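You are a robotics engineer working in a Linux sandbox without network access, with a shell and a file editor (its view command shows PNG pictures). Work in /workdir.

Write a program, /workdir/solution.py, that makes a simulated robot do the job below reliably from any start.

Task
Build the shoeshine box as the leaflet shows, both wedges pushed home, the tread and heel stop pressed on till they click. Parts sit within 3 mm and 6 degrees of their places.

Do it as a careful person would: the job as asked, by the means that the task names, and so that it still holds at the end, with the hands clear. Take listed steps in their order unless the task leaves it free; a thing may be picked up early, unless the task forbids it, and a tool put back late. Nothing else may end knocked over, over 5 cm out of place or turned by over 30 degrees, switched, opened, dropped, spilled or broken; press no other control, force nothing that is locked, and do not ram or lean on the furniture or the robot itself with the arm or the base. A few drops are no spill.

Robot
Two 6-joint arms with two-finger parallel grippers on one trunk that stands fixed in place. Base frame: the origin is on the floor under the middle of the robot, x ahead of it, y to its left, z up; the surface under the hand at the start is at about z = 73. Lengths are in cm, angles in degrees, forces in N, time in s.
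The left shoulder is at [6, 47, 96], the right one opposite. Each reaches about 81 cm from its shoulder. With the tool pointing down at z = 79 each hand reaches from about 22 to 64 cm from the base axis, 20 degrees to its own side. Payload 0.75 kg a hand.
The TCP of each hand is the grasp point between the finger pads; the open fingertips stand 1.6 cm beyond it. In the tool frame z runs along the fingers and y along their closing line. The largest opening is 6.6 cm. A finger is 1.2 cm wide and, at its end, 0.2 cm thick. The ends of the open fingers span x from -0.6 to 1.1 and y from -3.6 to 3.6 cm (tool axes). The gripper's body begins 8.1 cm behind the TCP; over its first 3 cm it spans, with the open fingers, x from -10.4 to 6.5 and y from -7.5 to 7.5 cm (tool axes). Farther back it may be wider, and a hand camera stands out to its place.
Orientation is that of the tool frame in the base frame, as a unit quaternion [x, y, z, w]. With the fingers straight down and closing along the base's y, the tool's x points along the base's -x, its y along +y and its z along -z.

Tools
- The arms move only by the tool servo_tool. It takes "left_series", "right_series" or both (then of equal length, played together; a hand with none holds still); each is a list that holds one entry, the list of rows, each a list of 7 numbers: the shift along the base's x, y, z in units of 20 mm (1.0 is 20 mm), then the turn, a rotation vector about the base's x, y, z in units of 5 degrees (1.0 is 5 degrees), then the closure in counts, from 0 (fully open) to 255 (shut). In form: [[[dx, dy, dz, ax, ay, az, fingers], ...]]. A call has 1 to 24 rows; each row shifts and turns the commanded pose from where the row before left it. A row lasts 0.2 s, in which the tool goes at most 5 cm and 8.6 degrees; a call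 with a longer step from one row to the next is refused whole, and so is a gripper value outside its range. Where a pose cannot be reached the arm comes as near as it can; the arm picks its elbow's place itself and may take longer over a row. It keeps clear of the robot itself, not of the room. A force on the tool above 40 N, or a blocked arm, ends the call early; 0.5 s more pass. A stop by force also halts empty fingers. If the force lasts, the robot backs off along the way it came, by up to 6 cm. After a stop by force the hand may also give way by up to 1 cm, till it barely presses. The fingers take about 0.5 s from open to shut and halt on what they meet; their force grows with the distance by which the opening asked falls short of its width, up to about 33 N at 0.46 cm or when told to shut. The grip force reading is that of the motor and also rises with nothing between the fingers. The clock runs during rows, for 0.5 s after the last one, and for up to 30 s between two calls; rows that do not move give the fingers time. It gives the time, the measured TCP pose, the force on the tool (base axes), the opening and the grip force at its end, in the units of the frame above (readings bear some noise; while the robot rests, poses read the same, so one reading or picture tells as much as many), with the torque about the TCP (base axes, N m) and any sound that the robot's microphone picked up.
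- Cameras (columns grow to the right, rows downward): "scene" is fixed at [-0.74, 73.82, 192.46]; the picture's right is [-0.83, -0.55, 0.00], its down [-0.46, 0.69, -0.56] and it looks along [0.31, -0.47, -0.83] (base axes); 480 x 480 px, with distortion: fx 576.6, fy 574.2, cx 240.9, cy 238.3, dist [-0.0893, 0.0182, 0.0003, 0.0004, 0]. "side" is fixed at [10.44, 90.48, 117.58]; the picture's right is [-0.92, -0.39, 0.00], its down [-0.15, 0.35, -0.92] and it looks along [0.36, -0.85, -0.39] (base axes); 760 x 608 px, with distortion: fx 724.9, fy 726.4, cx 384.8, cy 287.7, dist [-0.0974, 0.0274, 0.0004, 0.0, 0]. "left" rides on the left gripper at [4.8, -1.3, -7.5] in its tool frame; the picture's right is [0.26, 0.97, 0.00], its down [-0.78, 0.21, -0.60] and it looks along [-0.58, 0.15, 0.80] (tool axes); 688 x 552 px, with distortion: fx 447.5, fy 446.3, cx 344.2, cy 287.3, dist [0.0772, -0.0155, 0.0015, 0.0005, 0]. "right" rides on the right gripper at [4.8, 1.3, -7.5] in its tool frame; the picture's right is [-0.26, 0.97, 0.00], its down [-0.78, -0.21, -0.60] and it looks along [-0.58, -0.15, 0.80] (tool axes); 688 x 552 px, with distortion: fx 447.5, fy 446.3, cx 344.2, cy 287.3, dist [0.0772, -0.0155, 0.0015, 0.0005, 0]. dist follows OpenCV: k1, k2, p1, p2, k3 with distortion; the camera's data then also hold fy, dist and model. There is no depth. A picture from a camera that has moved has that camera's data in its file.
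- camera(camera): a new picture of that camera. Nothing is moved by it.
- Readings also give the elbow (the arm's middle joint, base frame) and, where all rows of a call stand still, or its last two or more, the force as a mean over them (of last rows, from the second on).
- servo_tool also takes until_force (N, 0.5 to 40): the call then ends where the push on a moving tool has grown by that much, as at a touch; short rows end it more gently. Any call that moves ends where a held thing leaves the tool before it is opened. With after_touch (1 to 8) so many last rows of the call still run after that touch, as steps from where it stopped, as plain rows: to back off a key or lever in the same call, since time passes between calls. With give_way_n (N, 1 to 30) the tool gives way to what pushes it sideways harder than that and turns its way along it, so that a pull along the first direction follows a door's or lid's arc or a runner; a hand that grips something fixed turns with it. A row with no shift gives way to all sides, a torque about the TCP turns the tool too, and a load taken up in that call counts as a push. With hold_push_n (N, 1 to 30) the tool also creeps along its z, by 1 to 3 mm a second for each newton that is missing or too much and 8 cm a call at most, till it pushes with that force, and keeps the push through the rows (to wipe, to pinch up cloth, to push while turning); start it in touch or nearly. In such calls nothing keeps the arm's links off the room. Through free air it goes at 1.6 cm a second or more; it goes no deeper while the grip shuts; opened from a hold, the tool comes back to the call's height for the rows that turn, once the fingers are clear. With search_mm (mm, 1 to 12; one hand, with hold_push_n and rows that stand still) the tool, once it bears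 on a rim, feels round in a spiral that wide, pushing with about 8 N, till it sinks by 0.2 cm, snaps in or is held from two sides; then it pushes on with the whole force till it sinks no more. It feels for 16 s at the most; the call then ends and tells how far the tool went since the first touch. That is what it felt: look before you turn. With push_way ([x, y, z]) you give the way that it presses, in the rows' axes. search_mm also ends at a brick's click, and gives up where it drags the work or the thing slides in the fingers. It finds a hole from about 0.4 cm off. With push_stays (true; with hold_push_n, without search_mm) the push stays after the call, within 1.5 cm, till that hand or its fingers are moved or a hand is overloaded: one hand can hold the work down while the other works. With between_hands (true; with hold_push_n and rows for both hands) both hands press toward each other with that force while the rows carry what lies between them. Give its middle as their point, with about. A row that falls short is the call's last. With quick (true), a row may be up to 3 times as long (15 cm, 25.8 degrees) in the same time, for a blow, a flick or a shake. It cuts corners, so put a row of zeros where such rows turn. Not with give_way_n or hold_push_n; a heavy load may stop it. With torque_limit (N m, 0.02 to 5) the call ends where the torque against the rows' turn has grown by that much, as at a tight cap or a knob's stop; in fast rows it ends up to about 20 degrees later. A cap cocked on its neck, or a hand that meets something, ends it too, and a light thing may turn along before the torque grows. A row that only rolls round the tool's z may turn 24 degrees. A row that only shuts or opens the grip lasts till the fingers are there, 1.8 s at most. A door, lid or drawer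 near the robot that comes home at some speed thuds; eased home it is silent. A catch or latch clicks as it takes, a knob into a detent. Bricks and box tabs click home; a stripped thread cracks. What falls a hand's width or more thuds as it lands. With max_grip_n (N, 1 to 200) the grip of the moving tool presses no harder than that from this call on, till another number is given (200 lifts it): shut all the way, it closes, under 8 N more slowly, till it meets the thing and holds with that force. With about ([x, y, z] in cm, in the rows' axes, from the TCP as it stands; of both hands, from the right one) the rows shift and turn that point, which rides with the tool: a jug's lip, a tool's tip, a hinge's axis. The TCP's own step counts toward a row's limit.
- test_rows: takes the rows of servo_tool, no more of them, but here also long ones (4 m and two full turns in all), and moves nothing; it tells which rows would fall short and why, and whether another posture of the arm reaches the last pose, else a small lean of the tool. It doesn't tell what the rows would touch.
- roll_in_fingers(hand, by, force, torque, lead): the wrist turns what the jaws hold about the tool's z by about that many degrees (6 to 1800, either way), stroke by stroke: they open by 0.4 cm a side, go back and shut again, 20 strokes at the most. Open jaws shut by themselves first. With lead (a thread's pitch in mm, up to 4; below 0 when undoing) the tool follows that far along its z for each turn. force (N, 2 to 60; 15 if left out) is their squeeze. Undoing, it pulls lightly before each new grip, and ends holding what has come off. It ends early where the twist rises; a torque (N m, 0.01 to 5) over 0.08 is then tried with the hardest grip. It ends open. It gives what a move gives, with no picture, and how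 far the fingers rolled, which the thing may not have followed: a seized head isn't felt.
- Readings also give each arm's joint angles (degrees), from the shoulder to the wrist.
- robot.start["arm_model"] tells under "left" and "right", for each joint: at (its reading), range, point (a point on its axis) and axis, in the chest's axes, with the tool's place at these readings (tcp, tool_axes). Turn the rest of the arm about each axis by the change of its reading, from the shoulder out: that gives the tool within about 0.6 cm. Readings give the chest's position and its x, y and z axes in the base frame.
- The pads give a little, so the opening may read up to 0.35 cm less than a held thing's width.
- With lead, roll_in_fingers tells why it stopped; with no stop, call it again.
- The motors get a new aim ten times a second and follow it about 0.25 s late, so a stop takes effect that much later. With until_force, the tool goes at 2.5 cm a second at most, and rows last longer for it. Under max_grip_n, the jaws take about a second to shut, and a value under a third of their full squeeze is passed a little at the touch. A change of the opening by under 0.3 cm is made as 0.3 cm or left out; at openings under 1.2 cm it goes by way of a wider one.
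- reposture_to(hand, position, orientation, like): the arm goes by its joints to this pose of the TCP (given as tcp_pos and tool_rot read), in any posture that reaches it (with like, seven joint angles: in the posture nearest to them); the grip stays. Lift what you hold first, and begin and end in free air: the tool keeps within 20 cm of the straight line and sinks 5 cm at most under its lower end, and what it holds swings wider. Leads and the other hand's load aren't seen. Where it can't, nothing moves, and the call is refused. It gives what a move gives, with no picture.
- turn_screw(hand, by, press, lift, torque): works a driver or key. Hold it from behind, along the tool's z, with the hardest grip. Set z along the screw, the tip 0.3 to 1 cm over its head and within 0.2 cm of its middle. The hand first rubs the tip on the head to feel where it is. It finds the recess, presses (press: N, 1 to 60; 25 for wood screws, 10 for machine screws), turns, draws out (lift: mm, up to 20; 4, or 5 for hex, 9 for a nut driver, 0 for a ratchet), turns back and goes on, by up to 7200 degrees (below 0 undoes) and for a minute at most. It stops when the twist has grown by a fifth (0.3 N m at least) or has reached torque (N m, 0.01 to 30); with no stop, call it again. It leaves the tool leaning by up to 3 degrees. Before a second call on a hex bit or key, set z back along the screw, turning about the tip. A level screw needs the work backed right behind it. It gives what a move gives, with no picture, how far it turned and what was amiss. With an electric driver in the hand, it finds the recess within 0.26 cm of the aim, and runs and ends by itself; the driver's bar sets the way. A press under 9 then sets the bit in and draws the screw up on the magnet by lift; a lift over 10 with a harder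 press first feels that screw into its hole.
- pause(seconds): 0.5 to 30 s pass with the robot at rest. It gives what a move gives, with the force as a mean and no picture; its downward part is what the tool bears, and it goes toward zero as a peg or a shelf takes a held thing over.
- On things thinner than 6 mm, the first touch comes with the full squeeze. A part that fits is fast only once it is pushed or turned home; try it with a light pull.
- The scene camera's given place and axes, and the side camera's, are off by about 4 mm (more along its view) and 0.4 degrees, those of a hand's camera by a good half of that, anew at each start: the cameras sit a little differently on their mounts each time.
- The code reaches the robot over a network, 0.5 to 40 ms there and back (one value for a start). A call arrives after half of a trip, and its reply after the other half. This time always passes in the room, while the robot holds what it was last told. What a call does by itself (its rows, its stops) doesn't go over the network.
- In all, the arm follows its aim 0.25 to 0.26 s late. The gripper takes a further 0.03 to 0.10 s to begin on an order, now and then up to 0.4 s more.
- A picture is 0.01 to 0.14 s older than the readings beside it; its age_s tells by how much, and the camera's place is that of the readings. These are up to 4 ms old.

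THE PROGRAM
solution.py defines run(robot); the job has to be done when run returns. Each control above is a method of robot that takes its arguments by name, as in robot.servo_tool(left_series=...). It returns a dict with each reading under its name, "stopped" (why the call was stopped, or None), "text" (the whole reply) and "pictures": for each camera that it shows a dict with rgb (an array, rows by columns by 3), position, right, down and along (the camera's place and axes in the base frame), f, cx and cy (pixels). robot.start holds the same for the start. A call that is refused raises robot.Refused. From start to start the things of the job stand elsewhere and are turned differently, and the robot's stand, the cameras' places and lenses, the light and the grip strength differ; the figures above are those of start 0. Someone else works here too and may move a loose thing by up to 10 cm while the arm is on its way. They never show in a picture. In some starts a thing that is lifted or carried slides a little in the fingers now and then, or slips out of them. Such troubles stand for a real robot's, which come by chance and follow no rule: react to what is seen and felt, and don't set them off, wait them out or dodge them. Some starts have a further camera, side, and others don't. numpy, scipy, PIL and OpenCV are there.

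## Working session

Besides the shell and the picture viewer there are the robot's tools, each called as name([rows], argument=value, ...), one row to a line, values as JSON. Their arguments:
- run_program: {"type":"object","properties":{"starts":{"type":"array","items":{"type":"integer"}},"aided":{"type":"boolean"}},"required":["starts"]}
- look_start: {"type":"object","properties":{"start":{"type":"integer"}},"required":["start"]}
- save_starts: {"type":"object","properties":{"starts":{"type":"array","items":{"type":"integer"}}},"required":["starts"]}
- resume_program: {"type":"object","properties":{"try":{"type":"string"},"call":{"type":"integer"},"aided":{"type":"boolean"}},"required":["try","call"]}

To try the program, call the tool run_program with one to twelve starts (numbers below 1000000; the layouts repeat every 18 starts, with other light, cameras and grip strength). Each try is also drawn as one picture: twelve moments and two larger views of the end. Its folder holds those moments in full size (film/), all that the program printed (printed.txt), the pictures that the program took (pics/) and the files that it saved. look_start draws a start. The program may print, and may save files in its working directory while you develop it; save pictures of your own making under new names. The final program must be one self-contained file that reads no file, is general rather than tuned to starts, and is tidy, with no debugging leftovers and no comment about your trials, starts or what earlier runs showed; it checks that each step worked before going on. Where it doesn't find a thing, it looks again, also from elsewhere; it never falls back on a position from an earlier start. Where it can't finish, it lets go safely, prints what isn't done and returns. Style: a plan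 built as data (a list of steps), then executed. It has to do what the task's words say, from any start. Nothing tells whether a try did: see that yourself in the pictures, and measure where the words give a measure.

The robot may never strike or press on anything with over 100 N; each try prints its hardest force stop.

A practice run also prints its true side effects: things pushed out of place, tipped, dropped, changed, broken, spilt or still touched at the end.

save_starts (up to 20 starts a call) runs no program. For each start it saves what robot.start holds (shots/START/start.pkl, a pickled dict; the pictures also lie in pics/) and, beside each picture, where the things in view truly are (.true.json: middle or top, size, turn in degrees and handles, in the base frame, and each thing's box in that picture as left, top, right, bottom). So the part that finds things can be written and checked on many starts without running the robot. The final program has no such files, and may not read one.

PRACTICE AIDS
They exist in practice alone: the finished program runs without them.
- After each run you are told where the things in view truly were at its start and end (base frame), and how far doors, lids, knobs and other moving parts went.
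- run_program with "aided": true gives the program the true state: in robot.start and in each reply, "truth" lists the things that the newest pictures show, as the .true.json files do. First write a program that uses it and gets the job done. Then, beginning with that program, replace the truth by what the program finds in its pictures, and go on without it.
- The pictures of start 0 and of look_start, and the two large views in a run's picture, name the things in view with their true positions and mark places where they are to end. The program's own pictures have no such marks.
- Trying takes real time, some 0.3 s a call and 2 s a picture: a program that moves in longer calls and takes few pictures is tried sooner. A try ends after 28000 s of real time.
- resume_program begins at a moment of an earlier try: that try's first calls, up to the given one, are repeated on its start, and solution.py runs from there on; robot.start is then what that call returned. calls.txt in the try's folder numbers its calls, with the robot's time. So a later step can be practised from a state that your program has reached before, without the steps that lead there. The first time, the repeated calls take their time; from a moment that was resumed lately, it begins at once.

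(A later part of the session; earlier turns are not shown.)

```bash
cd /workdir; cat dev/kin.py dev/sheet.py; cat solution.py; cat /tmp/t1.py; cat /tmp/ls.py
```

```text
import numpy as np, cv2, time, pickle
from scipy.spatial.transform import Rotation as Rot
def rot(v):
    return cv2.Rodrigues(np.asarray(v, float))[0]
def rotvec(R):
    return Rot.from_matrix(R).as_rotvec()
def rx(a): return rot([np.radians(a),0,0])
def ry(a): return rot([0,np.radians(a),0])
def rz(a): return rot([0,0,np.radians(a)])
def frame(R=None,p=(0,0,0)):
    T=np.eye(4)
    if R is not None: T[:3,:3]=R
    T[:3,3]=p
    return T
def inv(T):
    return frame(T[:3,:3].T,-T[:3,:3].T@T[:3,3])
def unit(v):
    v=np.asarray(v,float); return v/np.linalg.norm(v)
def apply(T,P): return np.asarray(P,float)@T[:3,:3].T+T[:3,3]
SIGN={'left':-1,'right':1}
SH={'left':np.array([6,47,96.]),'right':np.array([6,-47,96.])}
L1,L2,L3,A0=30.585,30.0,19.972,11.228
TOOL=np.array([[0,0,1.],[0,1,0],[-1,0,0]])
LO=np.array([-175,-104,14,-175,-105,-175.]);HI=np.array([175,70,178,175,126,175.])
def fk(h,q,full=False):
    s=SIGN[h]
    R1=rz(s*q[0]); R2=R1@ry(q[1]); e=SH[h]+R2@ry(A0)@[0,0,L1]
    R3=R2@ry(q[2]-90); w=e+R3@[L2,0,0]
    R4=R3@rx(s*q[3]); R5=R4@ry(q[4]); R6=R5@rx(s*q[5])
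    T=frame(R6@TOOL,w+R6@[L3,0,0])
    if full:
        return T,np.array([SH[h],SH[h],e,w,w,w]),np.array([[0,0,s],R1[:,1],R1[:,1],s*R3[:,0],R4[:,1],s*R5[:,0]])
    return T
def ik(h,T,near=None):
    s=SIGN[h]; w=T[:3,3]-L3*T[:3,2]-SH[h]
    r=np.hypot(w[0],w[1]); d=np.linalg.norm(w)
    c=(d*d-L1*L1-L2*L2)/(2*L1*L2)
    if abs(c)>1: return None
    b=np.arccos(c); a=np.arctan2(r,w[2])-np.arctan2(L2*np.sin(b),L1+L2*c)
    hd=np.degrees(np.arctan2(w[1],w[0])); q2=np.degrees(a)-A0; q3=np.degrees(b)+A0
    M=(rz(hd)@ry(q2+q3-90)).T@T[:3,:3]@TOOL.T
    q5=np.degrees(np.arccos(np.clip(M[0,0],-1,1))); q4=np.degrees(np.arctan2(M[1,0],-M[2,0])); q6=np.degrees(np.arctan2(M[0,1],M[0,2]))
    q=np.array([s*hd,q2,q3,s*q4,q5,s*q6])
    return q if (q>LO).all() and (q<HI).all() else None
def joints(r,h): return np.array(r[h+'_joint angles'])[[0,1,3,4,5,6]]
def pose(r,h): return frame(Rot.from_quat(r[h+'_tool_rot']).as_matrix(),r[h+'_tcp_pos'])
def mount(h):
    s=SIGN[h]
    z=unit([-0.58,-0.155*s,0.80]); x=unit(np.cross([-0.78,-0.21*s,-0.60],z)); y=np.cross(z,x)
    return frame(np.c_[x,y,z],[4.8,1.3*s,-7.5])
def campose(p): return frame(Rot.from_matrix(np.c_[p['right'],p['down'],p['along']]).as_matrix(),p['position'])
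class Log:
    def __init__(s,robot):
        s.robot=robot; s.start=robot.start; s.Refused=robot.Refused; s.f=open('log.pkl','wb'); s.n=0
        s.put('start',{},robot.start)
    def put(s,name,kw,r):
        r=dict(r); r.pop('text',None)
        r['pictures']={c:{k:(v if k!='rgb' else cv2.imencode('.png',v[...,::-1],[cv2.IMWRITE_PNG_COMPRESSION,1])[1]) for k,v in p.items()} for c,p in r['pictures'].items()}
        pickle.dump((name,kw,r),s.f); s.f.flush()
    def __getattr__(s,name):
        def call(**kw):
            r=getattr(s.robot,name)(**kw); s.n+=1; s.put(name,kw,r); return r
        return call
def readlog(path):
    out=[]
    with open(path,'rb') as f:
        while True:
            try: out.append(pickle.load(f))
            except EOFError: return out
def rgb(p): return cv2.imdecode(p['rgb'],1)[...,::-1] if p['rgb'].ndim<3 else p['rgb']
class Simple:
    def __init__(s,robot):
        s.robot=robot; s.r=robot.start; s.cmd={h:pose(s.r,h) for h in SIGN}; s.grip={h:0 for h in SIGN}
    def rows(s,h,T,step=3,turn=6):
        T0=s.cmd[h]; d=T[:3,3]-T0[:3,3]; w=np.degrees(rotvec(T[:3,:3]@T0[:3,:3].T))
        n=int(np.ceil(max(np.linalg.norm(d)/step,np.linalg.norm(w)/turn,1)))
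        return [[*map(float,d/n/2),*map(float,w/n/5),s.grip[h]]]*n
    def go(s,h,T,step=3,turn=6,**kw):
        rows=s.rows(h,T,step,turn)
        for k in range(0,len(rows),24):
            s.r=s.robot.servo_tool(**{h+'_series':[rows[k:k+24]]},**kw)
            if s.r['stopped']: print('stopped',s.r['stopped']); s.cmd[h]=pose(s.r,h); return s.r
        s.cmd[h]=T; return s.r
    def goq(s,h,T):
        q0=ik(h,s.cmd[h]); q1=ik(h,T); n=int(np.ceil(np.abs(q1-q0).max()/3.5))+1; rows=[]
        for k in range(1,n+1):
            Tk=fk(h,q0+(q1-q0)*k/n); rows+=s.rows(h,Tk,4.5,8); s.cmd[h]=Tk
        for k in range(0,len(rows),24):
            s.r=s.robot.servo_tool(**{h+'_series':[rows[k:k+24]]})
            if s.r['stopped']: print('stopped',s.r['stopped']); s.cmd[h]=pose(s.r,h); return s.r
        return s.r
    def err(s,h,T=None):
        T=s.cmd[h] if T is None else T; M=pose(s.r,h)
        return np.r_[(M[:3,3]-T[:3,3])*10,np.degrees(rotvec(M[:3,:3]@T[:3,:3].T))]
def view(h,target,az,el,dist,roll=0):
    """tool pose whose camera looks at target along heading az, el below level"""
    z=rz(az)@ry(el)@[1,0,0]; x=rz(az)@[0,1,0]; C=frame(np.c_[x,np.cross(z,x),z]@rz(roll),np.array(target)-dist*z)
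    return C@inv(mount(h))
def project(p,C,P):
    Q=apply(inv(C),P); x=Q[...,0]/Q[...,2]; y=Q[...,1]/Q[...,2]; k1,k2,p1,p2,k3=p['dist']; r2=x*x+y*y; g=1+r2*(k1+r2*k2)
    return np.stack([p['f']*(x*g+2*p1*x*y+p2*(r2+2*x*x))+p['cx'],p['fy']*(y*g+p1*(r2+2*y*y)+2*p2*x*y)+p['cy']],-1)
import sys; sys.path.insert(0,'/workdir/dev')
from kin import *
def pics(run):
    out=[]
    for i,(n,kw,r) in enumerate(readlog(f'/workdir/runs/{run}/log.pkl')):
        for c,p in r['pictures'].items(): out.append((i,c,p))
    return out
def sheet(ims,cols,scale,path='/tmp/a.png'):
    H=max(i.shape[0] for i in ims); W=max(i.shape[1] for i in ims)
    ims=[cv2.copyMakeBorder(i,0,H-i.shape[0],0,W-i.shape[1],0) for i in ims]
    ims=[cv2.resize(i,None,fx=scale,fy=scale,interpolation=cv2.INTER_AREA if scale<1 else cv2.INTER_CUBIC) for i in ims]
    while len(ims)%cols: ims.append(ims[0]*0)
    cv2.imwrite(path,np.vstack([np.hstack(ims[k:k+cols]) for k in range(0,len(ims),cols)]))
if __name__=='__main__':
    P=pics(sys.argv[1]); sel=eval('np.r_['+sys.argv[2]+']'); ims=[]
    for k in sel:
        if k>=len(P): continue
        i,c,p=P[k]; im=rgb(p)[...,::-1].copy()
        cv2.putText(im,f'{k} {c} c{i}',(5,28),0,0.9,(0,255,255),2); ims.append(im)
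    sheet(ims,int(sys.argv[3]),float(sys.argv[4]),sys.argv[5] if len(sys.argv)>5 else '/tmp/a.png')
import sys; sys.path.insert(0,'/workdir/dev')
from kin import *
SURVEY=[[-25, 5, 95, 10, 110, -30], [25, -15, 120, -45, 65, -105], [45, 0, 115, -60, 65, -110], [60, 5, 100, -45, 45, -110], [45, 10, 85, -25, 65, -130], [55, 30, 55, -30, 75, -125], [10, 5, 90, 10, 110, 0], [55, 35, 50, 20, 105, 50], [35, 30, 50, 30, 90, 100], [0, -30, 125, 35, 80, 75], [0, 0, 100, 40, 65, 70]]
def run(robot):
    sys.stdout=open('out.txt','w',buffering=1)
    robot=Log(robot); m=Simple(robot)
    park={h:fk(h,np.array([-5,-25,110,0,90,0.])) for h in SIGN}
    for h in SIGN:
        m.go(h,frame(m.cmd[h][:3,:3],[*m.cmd[h][:2,3],107])); m.goq(h,park[h]); T=park[h]
        m.r=robot.reposture_to(hand=h,position=[float(v) for v in T[:3,3]],orientation=[float(v) for v in Rot.from_matrix(T[:3,:3]).as_quat()]); m.cmd[h]=T
    for h in SIGN:
        for q in SURVEY:
            m.goq(h,fk(h,np.array(q)-[0,1,.4,0,0,0])); m.r=robot.pause(seconds=0.5); robot.camera(camera=h)
        m.goq(h,park[h])
    robot.camera(camera='scene'); robot.camera(camera='side')
import os; os.environ['OMP_NUM_THREADS']=os.environ['OPENBLAS_NUM_THREADS']='1'
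exec(open('/workdir/dev/lab.py').read())
for s in eval(sys.argv[1]):
    V,truth=load(srun(s)); t0=time.time(); cal=calibrate_by_texture(V); t1=time.time(); c0=dict(cal)
    T=true_things(truth); G=[Group([t],lying(.25,1.0,.02,.05)) for t in T if t.kind in(FLOOR,SIDE,DIVIDER,END,BRIDGE,FOOTREST,TRAY)]
    fit(V,G,T,calibration=cal,most=80); t2=time.time()
    print(s,'t %.1f %.1f'%(t1-t0,t2-t1),'err',np.array([g.things[0].middle-g.things[0].truth['centre'] for g in G])[:,:2].mean(0),'max %.2f'%np.abs(np.array([g.things[0].middle-g.things[0].truth['centre'] for g in G])[:,:2]).max(),'sup',np.array([g.support for g in G]))
    if s in(0,17):
        for h in SIDES: print(c0[h]); print(cal[h])
    pickle.dump((c0,cal,[t.pose for t in T]),open(f'/tmp/cal{s}.pkl','wb'))
import json,pickle,glob
for s in range(18):
    d=pickle.load(open(f'shots/{s}/start.pkl','rb'))
    t=json.load(open(f'shots/{s}/pics/000_scene.true.json'))
    print('==',s,list(d['pictures']),d['left_tcp_pos'],d['right_tcp_pos'],d['chest position'],d['pictures']['scene']['position'],d['pictures']['side']['position'] if 'side' in d['pictures'] else None, d['arm_model']['left']['point'][1])
    for th in t['things']:
        print('   ',th['name'].ljust(16),th['centre'],th['size'],th['yaw'],th['tilt'],th['foot_top_z'], {k:v for k,v in th.items() if k not in('name','centre','size','yaw','tilt','foot_top_z','box')} or '')
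```

View /workdir/start0/pics/000_scene.png

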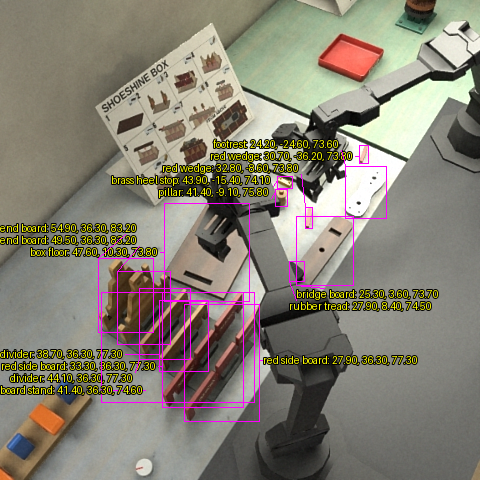

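```bash
cd /workdir; cat > /tmp/maps.py <<'E'
import os; os.environ['OMP_NUM_THREADS']=os.environ['OPENBLAS_NUM_THREADS']='1'
exec(open('/workdir/dev/lab.py').read())
S=4
xs=np.arange(90,12,-1/S); ys=np.arange(60,-66,-1/S)
G=np.stack([*np.meshgrid(xs,ys,indexing='ij'),np.full((len(xs),len(ys)),73.5)],-1)
for s in eval(sys.argv[1]):
    cal=pickle.load(open(f'/tmp/cal{s}.pkl','rb'))[1]
    V,truth=load(srun(s),cal); best=np.zeros(G.shape[:2]); im=np.zeros(G.shape,np.uint8)
    for v in V:
        u,ok=v.project(G); ok&=sample(v.open_pixels(),u)>0
        d=v.eye-G; w=ok*(d[...,2]/np.linalg.norm(d,axis=-1))**3
        m=w>best; im[m]=sample(v.rgb,u)[m][:,::-1]; best[m]=w[m]
    for t in true_things(truth):
        P=carry(t.pose,t.kind.edges[:,:3])
        for p in P: cv2.circle(im,(int((60-p[1])*S),int((90-p[0])*S)),0,(0,255,0) if t.kind.reach>5 else (255,0,255))
    cv2.rectangle(im,(int((60-14)*S),int((90-52)*S)),(int((60+14)*S),int((90-36)*S)),(0,255,255),1)
    cv2.putText(im,str(s),(5,25),0,0.8,(0,255,255),2); cv2.imwrite(f'/tmp/map{s}.png',im)
E
python /tmp/maps.py "range(9)" & python /tmp/maps.py "range(9,18)"; wait
python - <<'E'
exec(open('/workdir/dev/lab.py').read())
sheet([cv2.imread(f'/tmp/map{s}.png') for s in range(9)],3,1,'/tmp/a.png'); sheet([cv2.imread(f'/tmp/map{s}.png') for s in range(9,18)],3,1,'/tmp/b.png')
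E
head -20 runs/004_start17/calls.txt
```

```text
1 1.3 s servo_tool
2 4.0 s servo_tool
3 5.1 s servo_tool
4 9.2 s servo_tool
5 13.1 s servo_tool
6 13.8 s servo_tool
7 19.2 s servo_tool
8 22.5 s servo_tool
9 22.5 s camera
10 22.5 s camera
11 23.9 s servo_tool
12 25.4 s servo_tool
13 25.4 s camera
14 25.5 s camera
15 27.0 s servo_tool
16 28.6 s servo_tool
17 28.6 s camera
18 28.6 s camera
19 30.1 s servo_tool
20 31.7 s servo_tool
```

View /tmp/a.png

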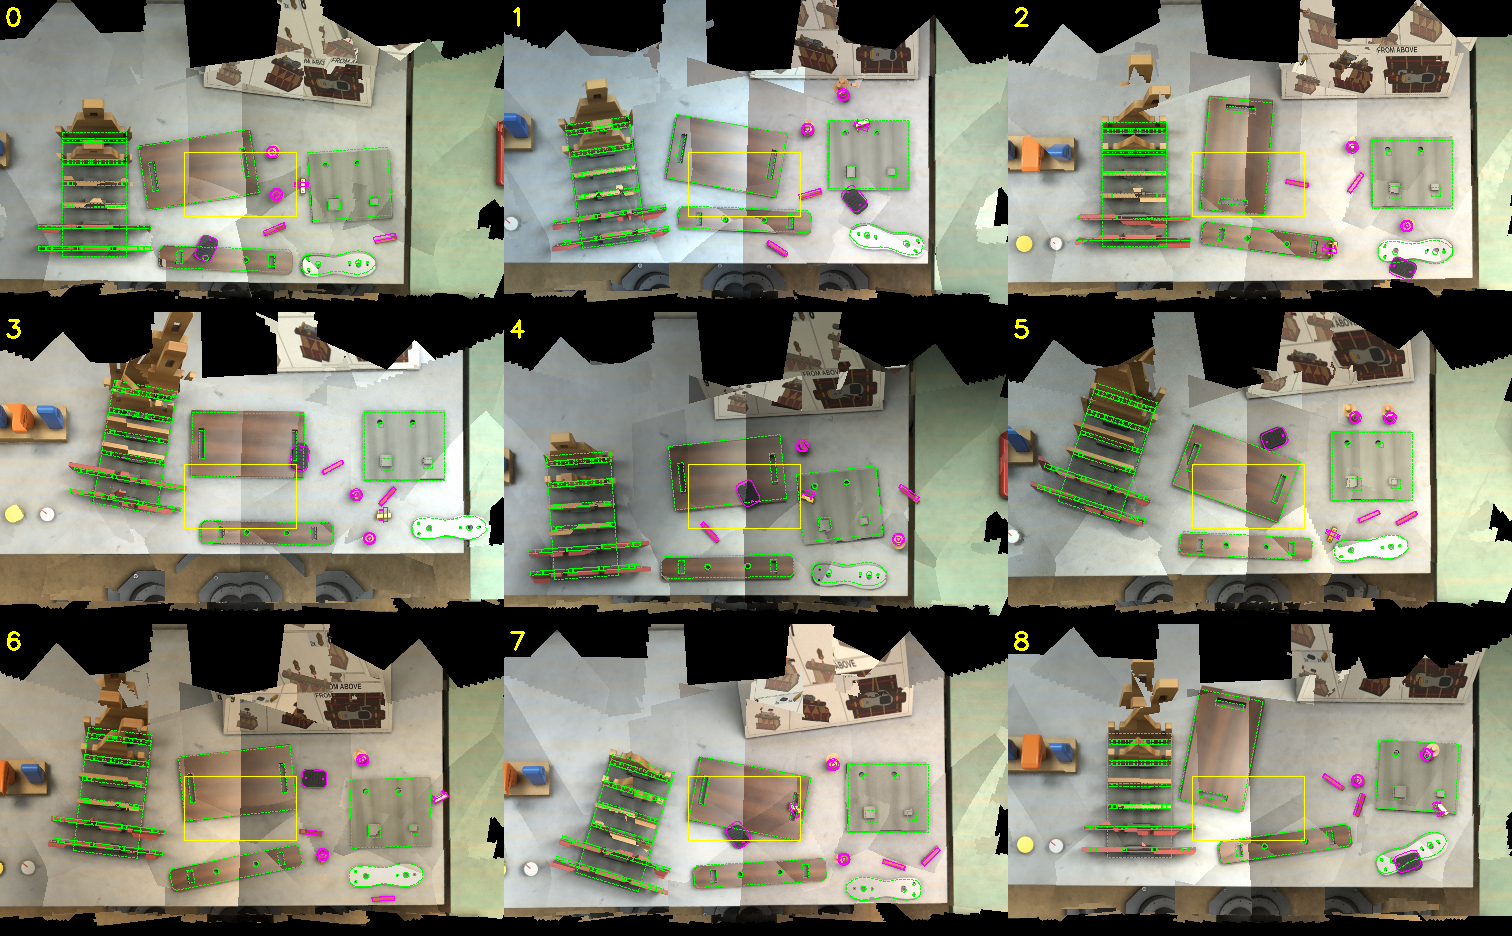

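View /tmp/b.png

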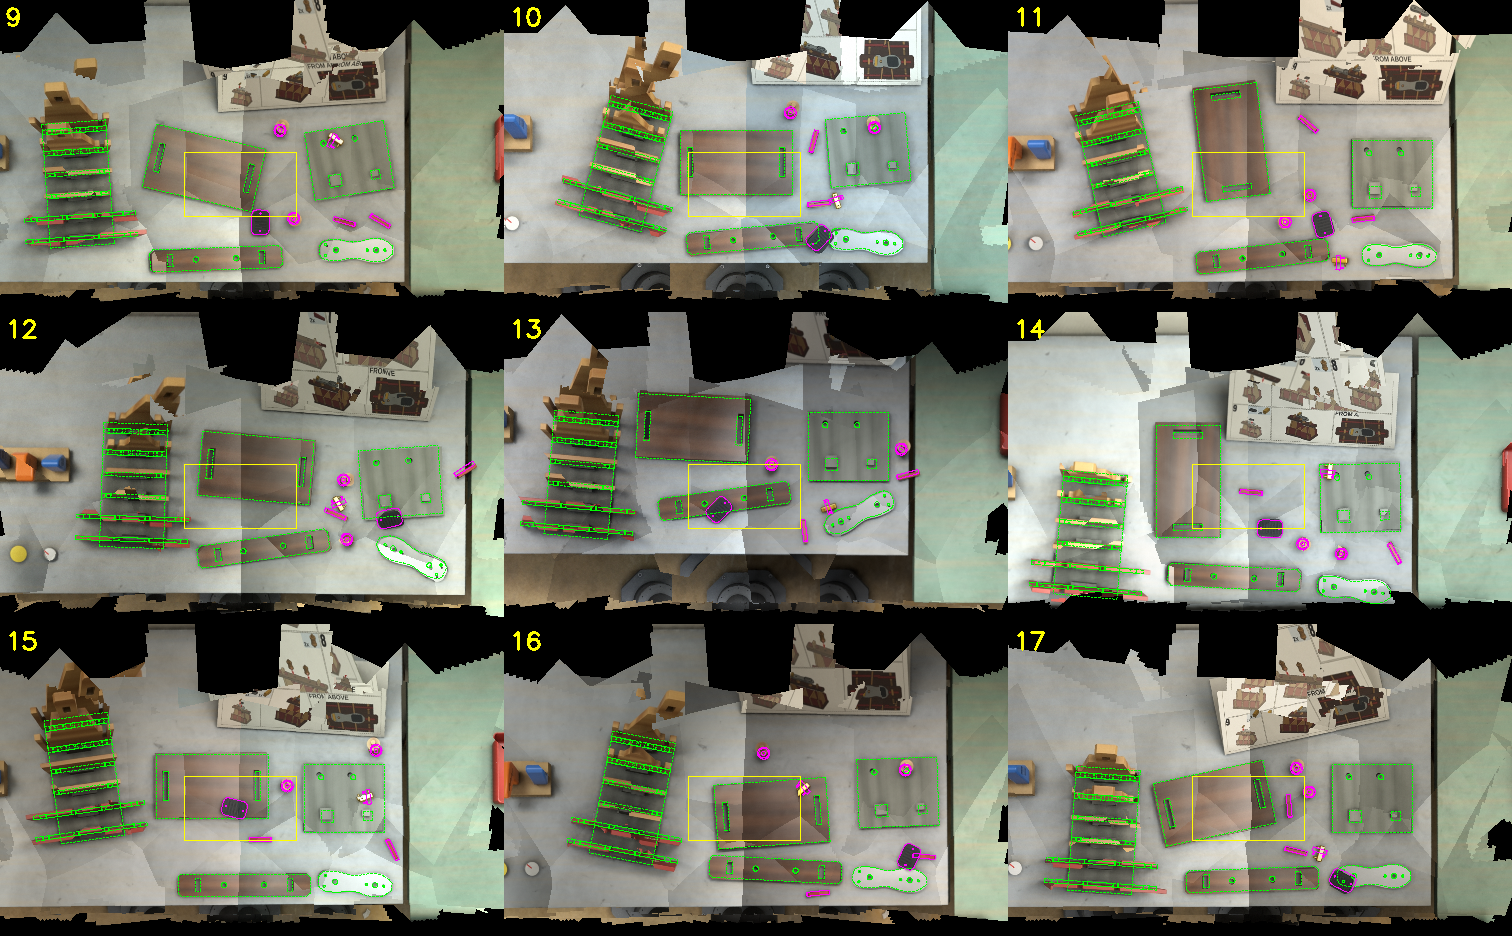

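```bash
cd /workdir; cat > /tmp/reg.py <<'E'
import os; os.environ['OMP_NUM_THREADS']=os.environ['OPENBLAS_NUM_THREADS']='1'
exec(open('/workdir/dev/lab.py').read())
D=[]
for s in range(18):
    L=readlog(f'/workdir/runs/{srun(s)}/log.pkl'); aim={}; hist={}
    for n,kw,r in L:
        if n=='reposture_to':
            h=kw['hand']; aim[h]=frame(Rotation.from_quat(kw['orientation']).as_matrix(),kw['position']); hist[h]=[solve(h,aim[h])]; last=h
        if n=='servo_tool':
            for h in aim:
                for row in kw.get(h+'_series',[[]])[0]:
                    aim[h]=nudged(aim[h],np.array(row[:6])*[2,2,2,5,5,5]); hist[h].append(solve(h,aim[h])); last=h; pre=readq(r,h)
        if n=='pause':
            h=last; H=np.array(hist[h]); q=readq(r,h)
            play=np.zeros(6); W=np.array([.12,1.15,.4,.15,.1,.1])
            for d in np.diff(H,axis=0): play=np.clip(play+d/W,-1,1)
            D.append(np.r_[s,SIDES[h],q,q-H[-1],play,q-pre])
D=np.array(D); np.save('/tmp/D.npy',D)
for h in SIDES:
  for k in range(11):
    d=D[D[:,1]==SIDES[h]].reshape(18,11,-1)[:,k]
    print(h[0],d[:,2:8].mean(0).round(0),'e',d[:,8:14].mean(0),'sd',d[:,8:14].std(0),'dir',d[:,14:20].mean(0).round(0),'creep',d[:,20:].mean(0)[:3])
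E
python /tmp/reg.py
```

```text
l [-25.   4.  95.  10. 110. -30.] e [ 0.02  0.13  0.85 -0.12 -0.32  0.17] sd [0.09 0.12 0.13 0.08 0.11 0.15] dir [-1.  1. -1.  1.  1. -1.] creep [-0.    0.11 -0.11]
l [  25.  -15.  120.  -45.   65. -105.] e [0.   0.97 0.15 0.38 0.28 0.3 ] sd [0.18 0.14 0.18 0.14 0.26 0.23] dir [ 1. -1.  1. -1. -1. -1.] creep [ 0.02 -0.05  0.08]
l [  45.   -1.  115.  -60.   65. -110.] e [-0.08  0.13  0.85  0.5   0.02  0.23] sd [0.1  0.15 0.22 0.16 0.1  0.3 ] dir [ 1.  1. -1. -1. -1. -1.] creep [ 0.01  0.06 -0.08]
l [  60.    4.  100.  -45.   45. -110.] e [ 0.01  0.26  0.87 -0.01  0.25  0.08] sd [0.17 0.13 0.22 0.24 0.25 0.24] dir [ 1.  1. -1.  1. -1. -1.] creep [ 0.    0.06 -0.13]
l [  45.    9.   86.  -25.   65. -130.] e [ 0.15  0.27  0.95 -0.02 -0.24  0.22] sd [0.1  0.14 0.25 0.17 0.18 0.21] dir [-1.  1. -1.  1.  1. -1.] creep [-0.02  0.04 -0.11]
l [  55.   29.   56.  -30.   75. -125.] e [-0.01  0.27  1.06  0.27 -0.13  0.01] sd [0.09 0.14 0.3  0.16 0.21 0.19] dir [ 1.  1. -1. -1.  1.  1.] creep [ 0.01  0.03 -0.07]
l [ 10.   5.  90.  10. 110.  -0.] e [ 0.22  1.36  0.07 -0.18 -0.28 -0.05] sd [0.09 0.11 0.18 0.09 0.21 0.17] dir [-1. -1.  1.  1.  1.  1.] creep [-0.02 -0.06  0.07]
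l [ 55.  35.  50.  20. 105.  50.] e [ 0.14  0.57  0.5  -0.19  0.18 -0.15] sd [0.1  0.32 0.62 0.13 0.29 0.19] dir [ 1.  1. -1.  1. -1.  1.] creep [-0.01  0.07 -0.12]
l [ 35.  31.  50.  30.  90. 100.] e [ 0.08  2.07  0.37 -0.27  0.27 -0.11] sd [0.08 0.18 0.28 0.15 0.23 0.18] dir [-1. -1. -1.  1. -1.  1.] creep [-0.   -0.04 -0.04]
l [  0. -30. 125.  35.  80.  75.] e [ 0.35  0.66  0.04 -0.39  0.14  0.3 ] sd [0.13 0.15 0.19 0.16 0.16 0.2 ] dir [-1. -1.  1.  1. -1. -1.] creep [-0.03 -0.08  0.12]
l [  0.  -1. 101.  40.  65.  70.] e [ 0.11  0.18  0.97 -0.36  0.17  0.15] sd [0.09 0.13 0.18 0.14 0.15 0.19] dir [-1.  1. -1.  1. -1. -1.] creep [ 0.    0.06 -0.08]
r [-25.   4.  96.  10. 110. -30.] e [ 0.02  0.07  0.92 -0.19 -0.36  0.16] sd [0.09 0.15 0.19 0.12 0.17 0.14] dir [-1.  1. -1.  1.  1. -1.] creep [-0.    0.08 -0.08]
r [  25.  -15.  120.  -45.   65. -105.] e [-0.02  0.96  0.12  0.33  0.26  0.29] sd [0.13 0.12 0.16 0.18 0.18 0.23] dir [ 1. -1.  1. -1. -1. -1.] creep [ 0.01 -0.06  0.09]
r [  45.   -1.  116.  -60.   65. -110.] e [-0.01  0.09  0.96  0.4   0.    0.32] sd [0.12 0.17 0.22 0.14 0.14 0.21] dir [ 1.  1. -1. -1. -1. -1.] creep [-0.    0.04 -0.04]
r [  60.    4.  101.  -45.   45. -110.] e [ 0.09  0.19  0.92 -0.03  0.25  0.08] sd [0.09 0.19 0.29 0.25 0.21 0.24] dir [ 1.  1. -1.  1. -1. -1.] creep [-0.01  0.02 -0.09]
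r [  45.    9.   86.  -25.   65. -130.] e [ 0.15  0.11  1.15 -0.03 -0.3   0.22] sd [0.07 0.12 0.21 0.15 0.19 0.21] dir [-1.  1. -1.  1.  1. -1.] creep [-0.01  0.03 -0.09]
r [  55.   29.   56.  -30.   75. -125.] e [ 0.04  0.34  0.98  0.25 -0.07  0.1 ] sd [0.1  0.14 0.3  0.16 0.18 0.24] dir [ 1.  1. -1. -1.  1.  1.] creep [ 0.01  0.05 -0.1 ]
r [ 10.   5.  90.  10. 110.  -0.] e [ 0.22  1.37  0.05 -0.19 -0.22 -0.1 ] sd [0.08 0.13 0.19 0.11 0.14 0.13] dir [-1. -1.  1.  1.  1.  1.] creep [-0.02 -0.05  0.09]
r [ 55.  35.  50.  20. 105.  50.] e [ 0.12  0.55  0.49 -0.18  0.25 -0.14] sd [0.07 0.18 0.37 0.11 0.22 0.15] dir [ 1.  1. -1.  1. -1.  1.] creep [-0.    0.1  -0.18]
r [ 35.  31.  50.  30.  90. 100.] e [ 0.07  1.91  0.57 -0.34  0.03 -0.24] sd [0.08 0.23 0.31 0.13 0.26 0.19] dir [-1. -1. -1.  1. -1.  1.] creep [ 0.   -0.02 -0.04]
r [  0. -30. 125.  35.  80.  75.] e [ 0.29  0.64  0.09 -0.36  0.17  0.24] sd [0.2  0.11 0.14 0.13 0.16 0.22] dir [-1. -1.  1.  1. -1. -1.] creep [-0.04 -0.1   0.15]
r [  0.  -1. 100.  40.  65.  70.] e [ 0.02  0.24  0.84 -0.38  0.33  0.14] sd [0.13 0.15 0.22 0.17 0.19 0.22] dir [-1.  1. -1.  1. -1. -1.] creep [ 0.01  0.07 -0.09]
```

```bash
cd /workdir; cat > /tmp/reg2.py <<'E'
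exec(open('/workdir/dev/lab.py').read())
D=np.load('/tmp/D.npy'); D=D[np.abs(D[:,14:20]).min(1)>.99]
for back in (20,15,12,8,0):
    Ld=[]
    for d in D:
        h='left' if d[1]<0 else 'right'; q=d[2:8]; Ld.append(-joint_twists(h,q,carry(forward(h,q),[0,0,-back]))[2])
    Ld=np.array(Ld); print('back',back)
    for j in range(6):
        A=np.c_[np.ones(len(D)),Ld[:,j],-D[:,14+j],-D[:,14+j]*np.abs(Ld[:,j])]; y=D[:,8+j]; w=np.ones(len(D))
        for _ in range(5):
            c=np.linalg.lstsq(A*w[:,None],y*w,rcond=1e-6)[0]; r=y-A@c; w=1/np.sqrt(1+(r/.3)**2)
        print(j,c,'rms %.2f'%r.std(),'load',Ld[:,j].min().round(2),Ld[:,j].max().round(2))
E
python /tmp/reg2.py
```

```text
back 20
0 [0.08 0.   0.05 0.  ] rms 0.15 load 0.0 0.0
1 [-0.35  1.73  0.13  0.73] rms 0.18 load 0.34 0.91
2 [ 2.06 -3.06 -0.6   1.91] rms 0.32 load 0.47 0.52
3 [  -0.01 -659.45    0.06  390.55] rms 0.16 load -0.0 0.0
4 [  -0.07 -513.19    0.28 -657.  ] rms 0.21 load -0.0 0.0
5 [0.05 0.   0.15 0.  ] rms 0.22 load -0.0 0.0
back 15
0 [0.08 0.   0.05 0.  ] rms 0.15 load -0.0 -0.0
1 [-0.37  1.76  0.1   0.79] rms 0.18 load 0.35 0.9
2 [-0.13  1.17  0.31  0.14] rms 0.32 load 0.47 0.56
3 [-0.01  3.71  0.06  2.2 ] rms 0.16 load -0.05 0.06
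4 [-0.07  2.89  0.28 -3.7 ] rms 0.21 load -0.04 0.03
5 [0.05 0.   0.15 0.  ] rms 0.22 load -0.0 0.0
back 12
0 [0.08 0.   0.05 0.  ] rms 0.15 load -0.0 -0.0
1 [-0.36  1.74  0.07  0.84] rms 0.18 load 0.36 0.92
2 [0.04 0.85 0.31 0.14] rms 0.32 load 0.45 0.58
3 [-0.01  2.32  0.06  1.37] rms 0.16 load -0.08 0.1
4 [-0.07  1.8   0.28 -2.31] rms 0.21 load -0.07 0.04
5 [0.05 0.   0.15 0.  ] rms 0.22 load -0.0 0.0
back 8
0 [0.08 0.   0.05 0.  ] rms 0.15 load -0.0 -0.0
1 [-0.32  1.67  0.02  0.9 ] rms 0.19 load 0.37 0.94
2 [0.16 0.6  0.32 0.11] rms 0.32 load 0.41 0.62
3 [-0.01  1.54  0.06  0.91] rms 0.16 load -0.12 0.15
4 [-0.07  1.2   0.28 -1.54] rms 0.21 load -0.1 0.07
5 [0.05 0.   0.15 0.  ] rms 0.22 load -0.0 0.0
back 0
0 [0.08 0.   0.05 0.  ] rms 0.15 load -0.0 -0.0
1 [-0.2   1.48 -0.03  0.96] rms 0.22 load 0.38 0.99
2 [0.28 0.37 0.34 0.08] rms 0.32 load 0.35 0.7
3 [-0.01  0.92  0.06  0.55] rms 0.16 load -0.2 0.25
4 [-0.07  0.72  0.28 -0.92] rms 0.21 load -0.17 0.11
5 [0.05 0.   0.15 0.  ] rms 0.22 load -0.0 0.0
```

```bash
cd /workdir; python - <<'E'
exec(open('/workdir/dev/lab.py').read())
L=readlog('runs/006_start0/log.pkl'); print(len(L))
aim={}; out=[]
for i,(n,kw,r) in enumerate(L):
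    if n=='reposture_to':
        h=kw['hand']; aim[h]=frame(Rotation.from_quat(kw['orientation']).as_matrix(),kw['position'])
    if n=='servo_tool':
        for h in aim:
            for row in kw.get(h+'_series',[[]])[0]: aim[h]=nudged(aim[h],np.array(row[:6])*[2,2,2,5,5,5])
            if h+'_series' in kw: out.append(np.r_[i,len(kw[h+'_series'][0]),solve(h,aim[h]),readq(r,h)])
out=np.array(out); print(out.shape)
import matplotlib; matplotlib.use('Agg'); import matplotlib.pyplot as plt
f,ax=plt.subplots(6,1,figsize=(16,12))
for j in range(6): ax[j].plot(out[:,2+j],'.-'); ax[j].plot(out[:,8+j],'.-'); ax[j].grid()
plt.tight_layout(); plt.savefig('/tmp/a.png',dpi=80)
print(out[:5]); print(L[-1][2].keys())
E
```

```text
256
(186, 14)Traceback (most recent call last):
  File "<stdin>", line 12, in <module>
ModuleNotFoundError: No module named 'matplotlib'
```

View /tmp/a.png

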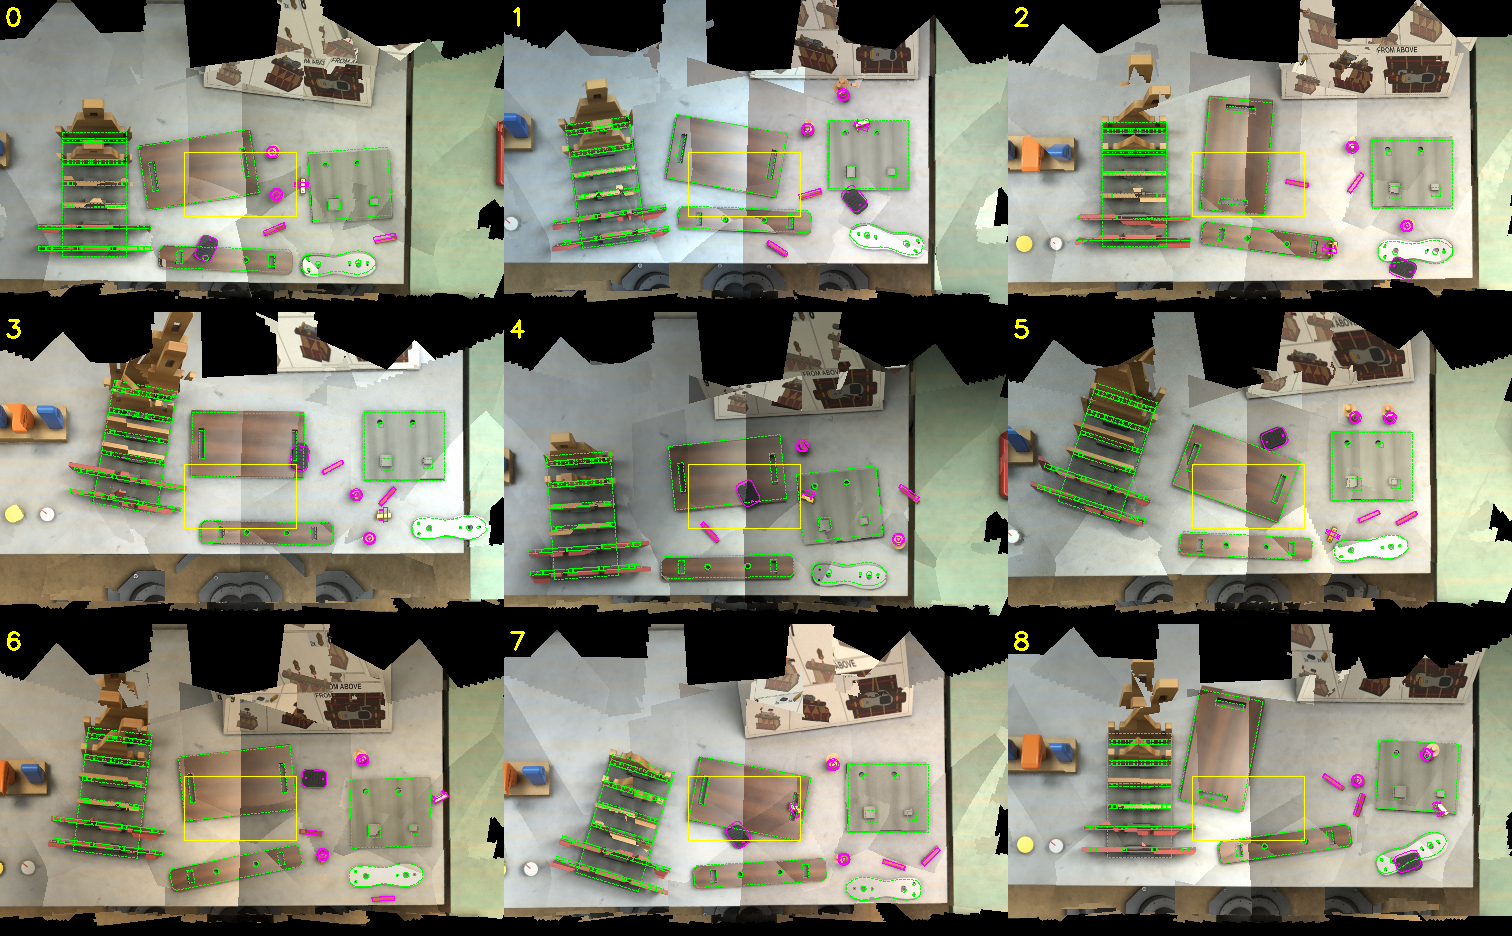

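```bash
cd /workdir; python - <<'E'
exec(open('/workdir/dev/lab.py').read())
L=readlog('runs/006_start0/log.pkl')
aim={}; out=[]
for i,(n,kw,r) in enumerate(L):
    if n=='reposture_to':
        h=kw['hand']; aim[h]=frame(Rotation.from_quat(kw['orientation']).as_matrix(),kw['position'])
    if n=='servo_tool':
        for h in aim:
            for row in kw.get(h+'_series',[[]])[0]: aim[h]=nudged(aim[h],np.array(row[:6])*[2,2,2,5,5,5])
            if h+'_series' in kw: out.append(np.r_[i,len(kw[h+'_series'][0]),solve(h,aim[h]),readq(r,h)])
out=np.array(out)
for k in list(range(0,26))+list(range(75,100)): print(out[k,:2].astype(int),out[k,2:8]-out[0,2:8],out[k,8:]-out[0,2:8])
print(L[-1][2].keys())
E
```

```text
[ 7 22] [0. 0. 0. 0. 0. 0.] [ 0.03  0.27  1.11 -0.61  0.24  0.48]
[11  2] [ 0.2 -0.   0.   0.  -0.  -0. ] [ 0.1   0.36  0.98 -0.19 -0.05 -0.1 ]
[12  2] [ 0.4  0.   0.   0.  -0.  -0. ] [ 0.26  0.59  0.4  -0.34  0.27  0.35]
[13  2] [ 0.6  0.  -0.   0.   0.   0. ] [ 0.59  0.56  0.5  -0.25 -0.16  0.38]
[14  2] [ 0.8 -0.   0.   0.  -0.  -0. ] [ 0.76  0.67  0.34 -0.37 -0.03  0.41]
[15  2] [ 1. -0.  0.  0. -0. -0.] [ 0.93  0.64  0.4  -0.41  0.03  0.79]
[16  2] [ 1.2  0.  -0.  -0.   0.   0. ] [ 1.16  0.71  0.35 -0.31 -0.02  0.25]
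[17  2] [ 1.  0.  0.  0. -0.  0.] [ 0.97  0.72  0.39 -0.01  0.21  0.06]
[18  2] [ 0.8 -0.   0.   0.  -0.  -0. ] [ 0.83  0.71  0.34 -0.23  0.1   0.18]
[19  2] [ 0.6  0.  -0.   0.   0.   0. ] [ 0.72  0.66  0.41 -0.56  0.18  0.78]
[20  2] [ 0.4  0.   0.   0.   0.  -0. ] [ 0.42  0.73  0.28 -0.25  0.2   0.43]
[21  2] [ 0.2  0.   0.   0.   0.  -0. ] [ 0.25  0.72  0.37 -0.32  0.16  0.43]
[22  2] [ 0. -0.  0.  0. -0.  0.] [ 0.16  0.7   0.56 -0.1  -0.13  0.08]
[23  2] [-0.2  0.   0.   0.  -0.   0. ] [-0.23  0.66  0.65  0.09 -0.13 -0.16]
[24  2] [-0.4 -0.   0.   0.  -0.  -0. ] [-0.31  0.68  0.62 -0.09  0.01  0.33]
[25  2] [-0.6 -0.   0.   0.  -0.  -0. ] [-0.41  0.73  0.6  -0.2  -0.05  0.44]
[26  2] [-0.8  0.   0.   0.   0.  -0. ] [-0.72  0.73  0.59 -0.39  0.09  0.19]
[27  2] [-1.  0.  0.  0.  0. -0.] [-0.88  0.64  0.71 -0.34 -0.12  0.52]
[28  2] [-1.2  0.  -0.  -0.   0.   0. ] [-1.18  0.7   0.58 -0.16  0.16  0.25]
[29  2] [-1.  0. -0. -0.  0.  0.] [-1.12  0.7   0.52 -0.26  0.27  0.4 ]
[30  2] [-0.8  0.   0.  -0.   0.   0. ] [-0.94  0.74  0.48 -0.31  0.17  0.06]
[31  2] [-0.6  0.  -0.  -0.   0.   0. ] [-0.75  0.8   0.52  0.05 -0.21 -0.35]
[32  2] [-0.4  0.  -0.  -0.   0.   0. ] [-0.55  0.78  0.51 -0.18  0.07  0.34]
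[33  2] [-0.2  0.   0.   0.   0.  -0. ] [-0.35  0.75  0.59 -0.06 -0.07 -0.02]
[34  2] [ 0.  0. -0.  0.  0. -0.] [-0.17  0.79  0.5  -0.32  0.01  0.08]
[35  2] [ 0.   0.4 -0.   0.   0.  -0. ] [-0.18  0.83  0.51 -0.27  0.02 -0.13]
[85  2] [0.  0.  0.  0.6 0.  0. ] [ 0.    0.75  0.42  0.39 -0.03  0.41]
[86  2] [ 0.   0.  -0.   0.8  0.   0. ] [0.01 0.76 0.42 0.43 0.05 0.6 ]
[87  2] [ 0.  0. -0.  1.  0.  0.] [-0.02  0.72  0.5   0.84 -0.19  0.08]
[88  2] [ 0.   0.   0.   1.2 -0.   0. ] [-0.03  0.77  0.48  0.98  0.03  0.24]
[89  2] [ 0.  0. -0.  1.  0.  0.] [ 0.01  0.77  0.46  0.79 -0.03 -0.07]
[90  2] [ 0.   0.  -0.   0.8  0.   0. ] [-0.02  0.79  0.45  0.68  0.02  0.24]
[91  2] [ 0.   0.   0.   0.6 -0.  -0. ] [-0.01  0.8   0.43  0.44 -0.01  0.2 ]
[92  2] [ 0.   0.   0.   0.4 -0.   0. ] [-0.04  0.82  0.42  0.23  0.05 -0.14]
[93  2] [ 0.   0.   0.   0.2 -0.   0. ] [-0.03  0.85  0.35 -0.11  0.09  0.08]
[94  2] [ 0.  0. -0.  0.  0.  0.] [-0.    0.85  0.34 -0.06  0.06  0.32]
[95  2] [ 0.   0.  -0.  -0.2  0.   0. ] [-0.05  0.82  0.55 -0.11 -0.13 -0.16]
[96  2] [ 0.   0.  -0.  -0.4  0.   0. ] [-0.01  0.77  0.67 -0.39 -0.39 -0.24]
[97  2] [ 0.   0.  -0.  -0.6  0.   0. ] [-0.04  0.8   0.62 -0.62 -0.03 -0.02]
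[98  2] [ 0.   0.   0.  -0.8  0.   0. ] [-0.04  0.81  0.59 -0.96 -0.06  0.32]
[99  2] [ 0.  0.  0. -1. -0.  0.] [-0.04  0.86  0.5  -1.03  0.16  0.19]
[100   2] [ 0.   0.  -0.  -1.2  0.   0. ] [-0.03  0.86  0.46 -1.23  0.24  0.33]
[101   2] [ 0.  0.  0. -1.  0.  0.] [-0.01  0.82  0.52 -1.42  0.12  0.15]
[102   2] [ 0.   0.   0.  -0.8 -0.   0. ] [-0.02  0.79  0.52 -0.98  0.14  0.01]
[103   2] [ 0.   0.   0.  -0.6 -0.   0. ] [-0.06  0.82  0.51 -0.96  0.14  0.47]
[104   2] [ 0.   0.   0.  -0.4  0.   0. ] [-0.01  0.84  0.41 -0.96  0.07  0.52]
[105   2] [ 0.   0.   0.  -0.2  0.   0. ] [-0.02  0.89  0.35 -0.46  0.09  0.26]
[106   2] [ 0.  0.  0.  0. -0.  0.] [-0.05  0.81  0.55  0.04 -0.12 -0.14]
[107   2] [0.  0.  0.  0.  0.2 0. ] [-0.04  0.9   0.35 -0.3   0.18  0.52]
[108   2] [0.  0.  0.  0.  0.4 0. ] [-0.05  0.87  0.48 -0.15  0.41  0.22]
[109   2] [0.  0.  0.  0.  0.6 0. ] [-0.    0.83  0.53 -0.26  0.74  0.44]
dict_keys(['stopped', 'clock', 'left_tcp_pos', 'left_tool_rot', 'left_wrist_force', 'left_torque', 'left_opening', 'left_finger_force', 'left_joint angles', 'left_elbow', 'right_tcp_pos', 'right_tool_rot', 'right_wrist_force', 'right_torque', 'right_opening', 'right_finger_force', 'right_joint angles', 'right_elbow', "right joints allow a turn about the tool's z of", 'chest position', 'chest axes', 'truth', 'pictures'])
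```

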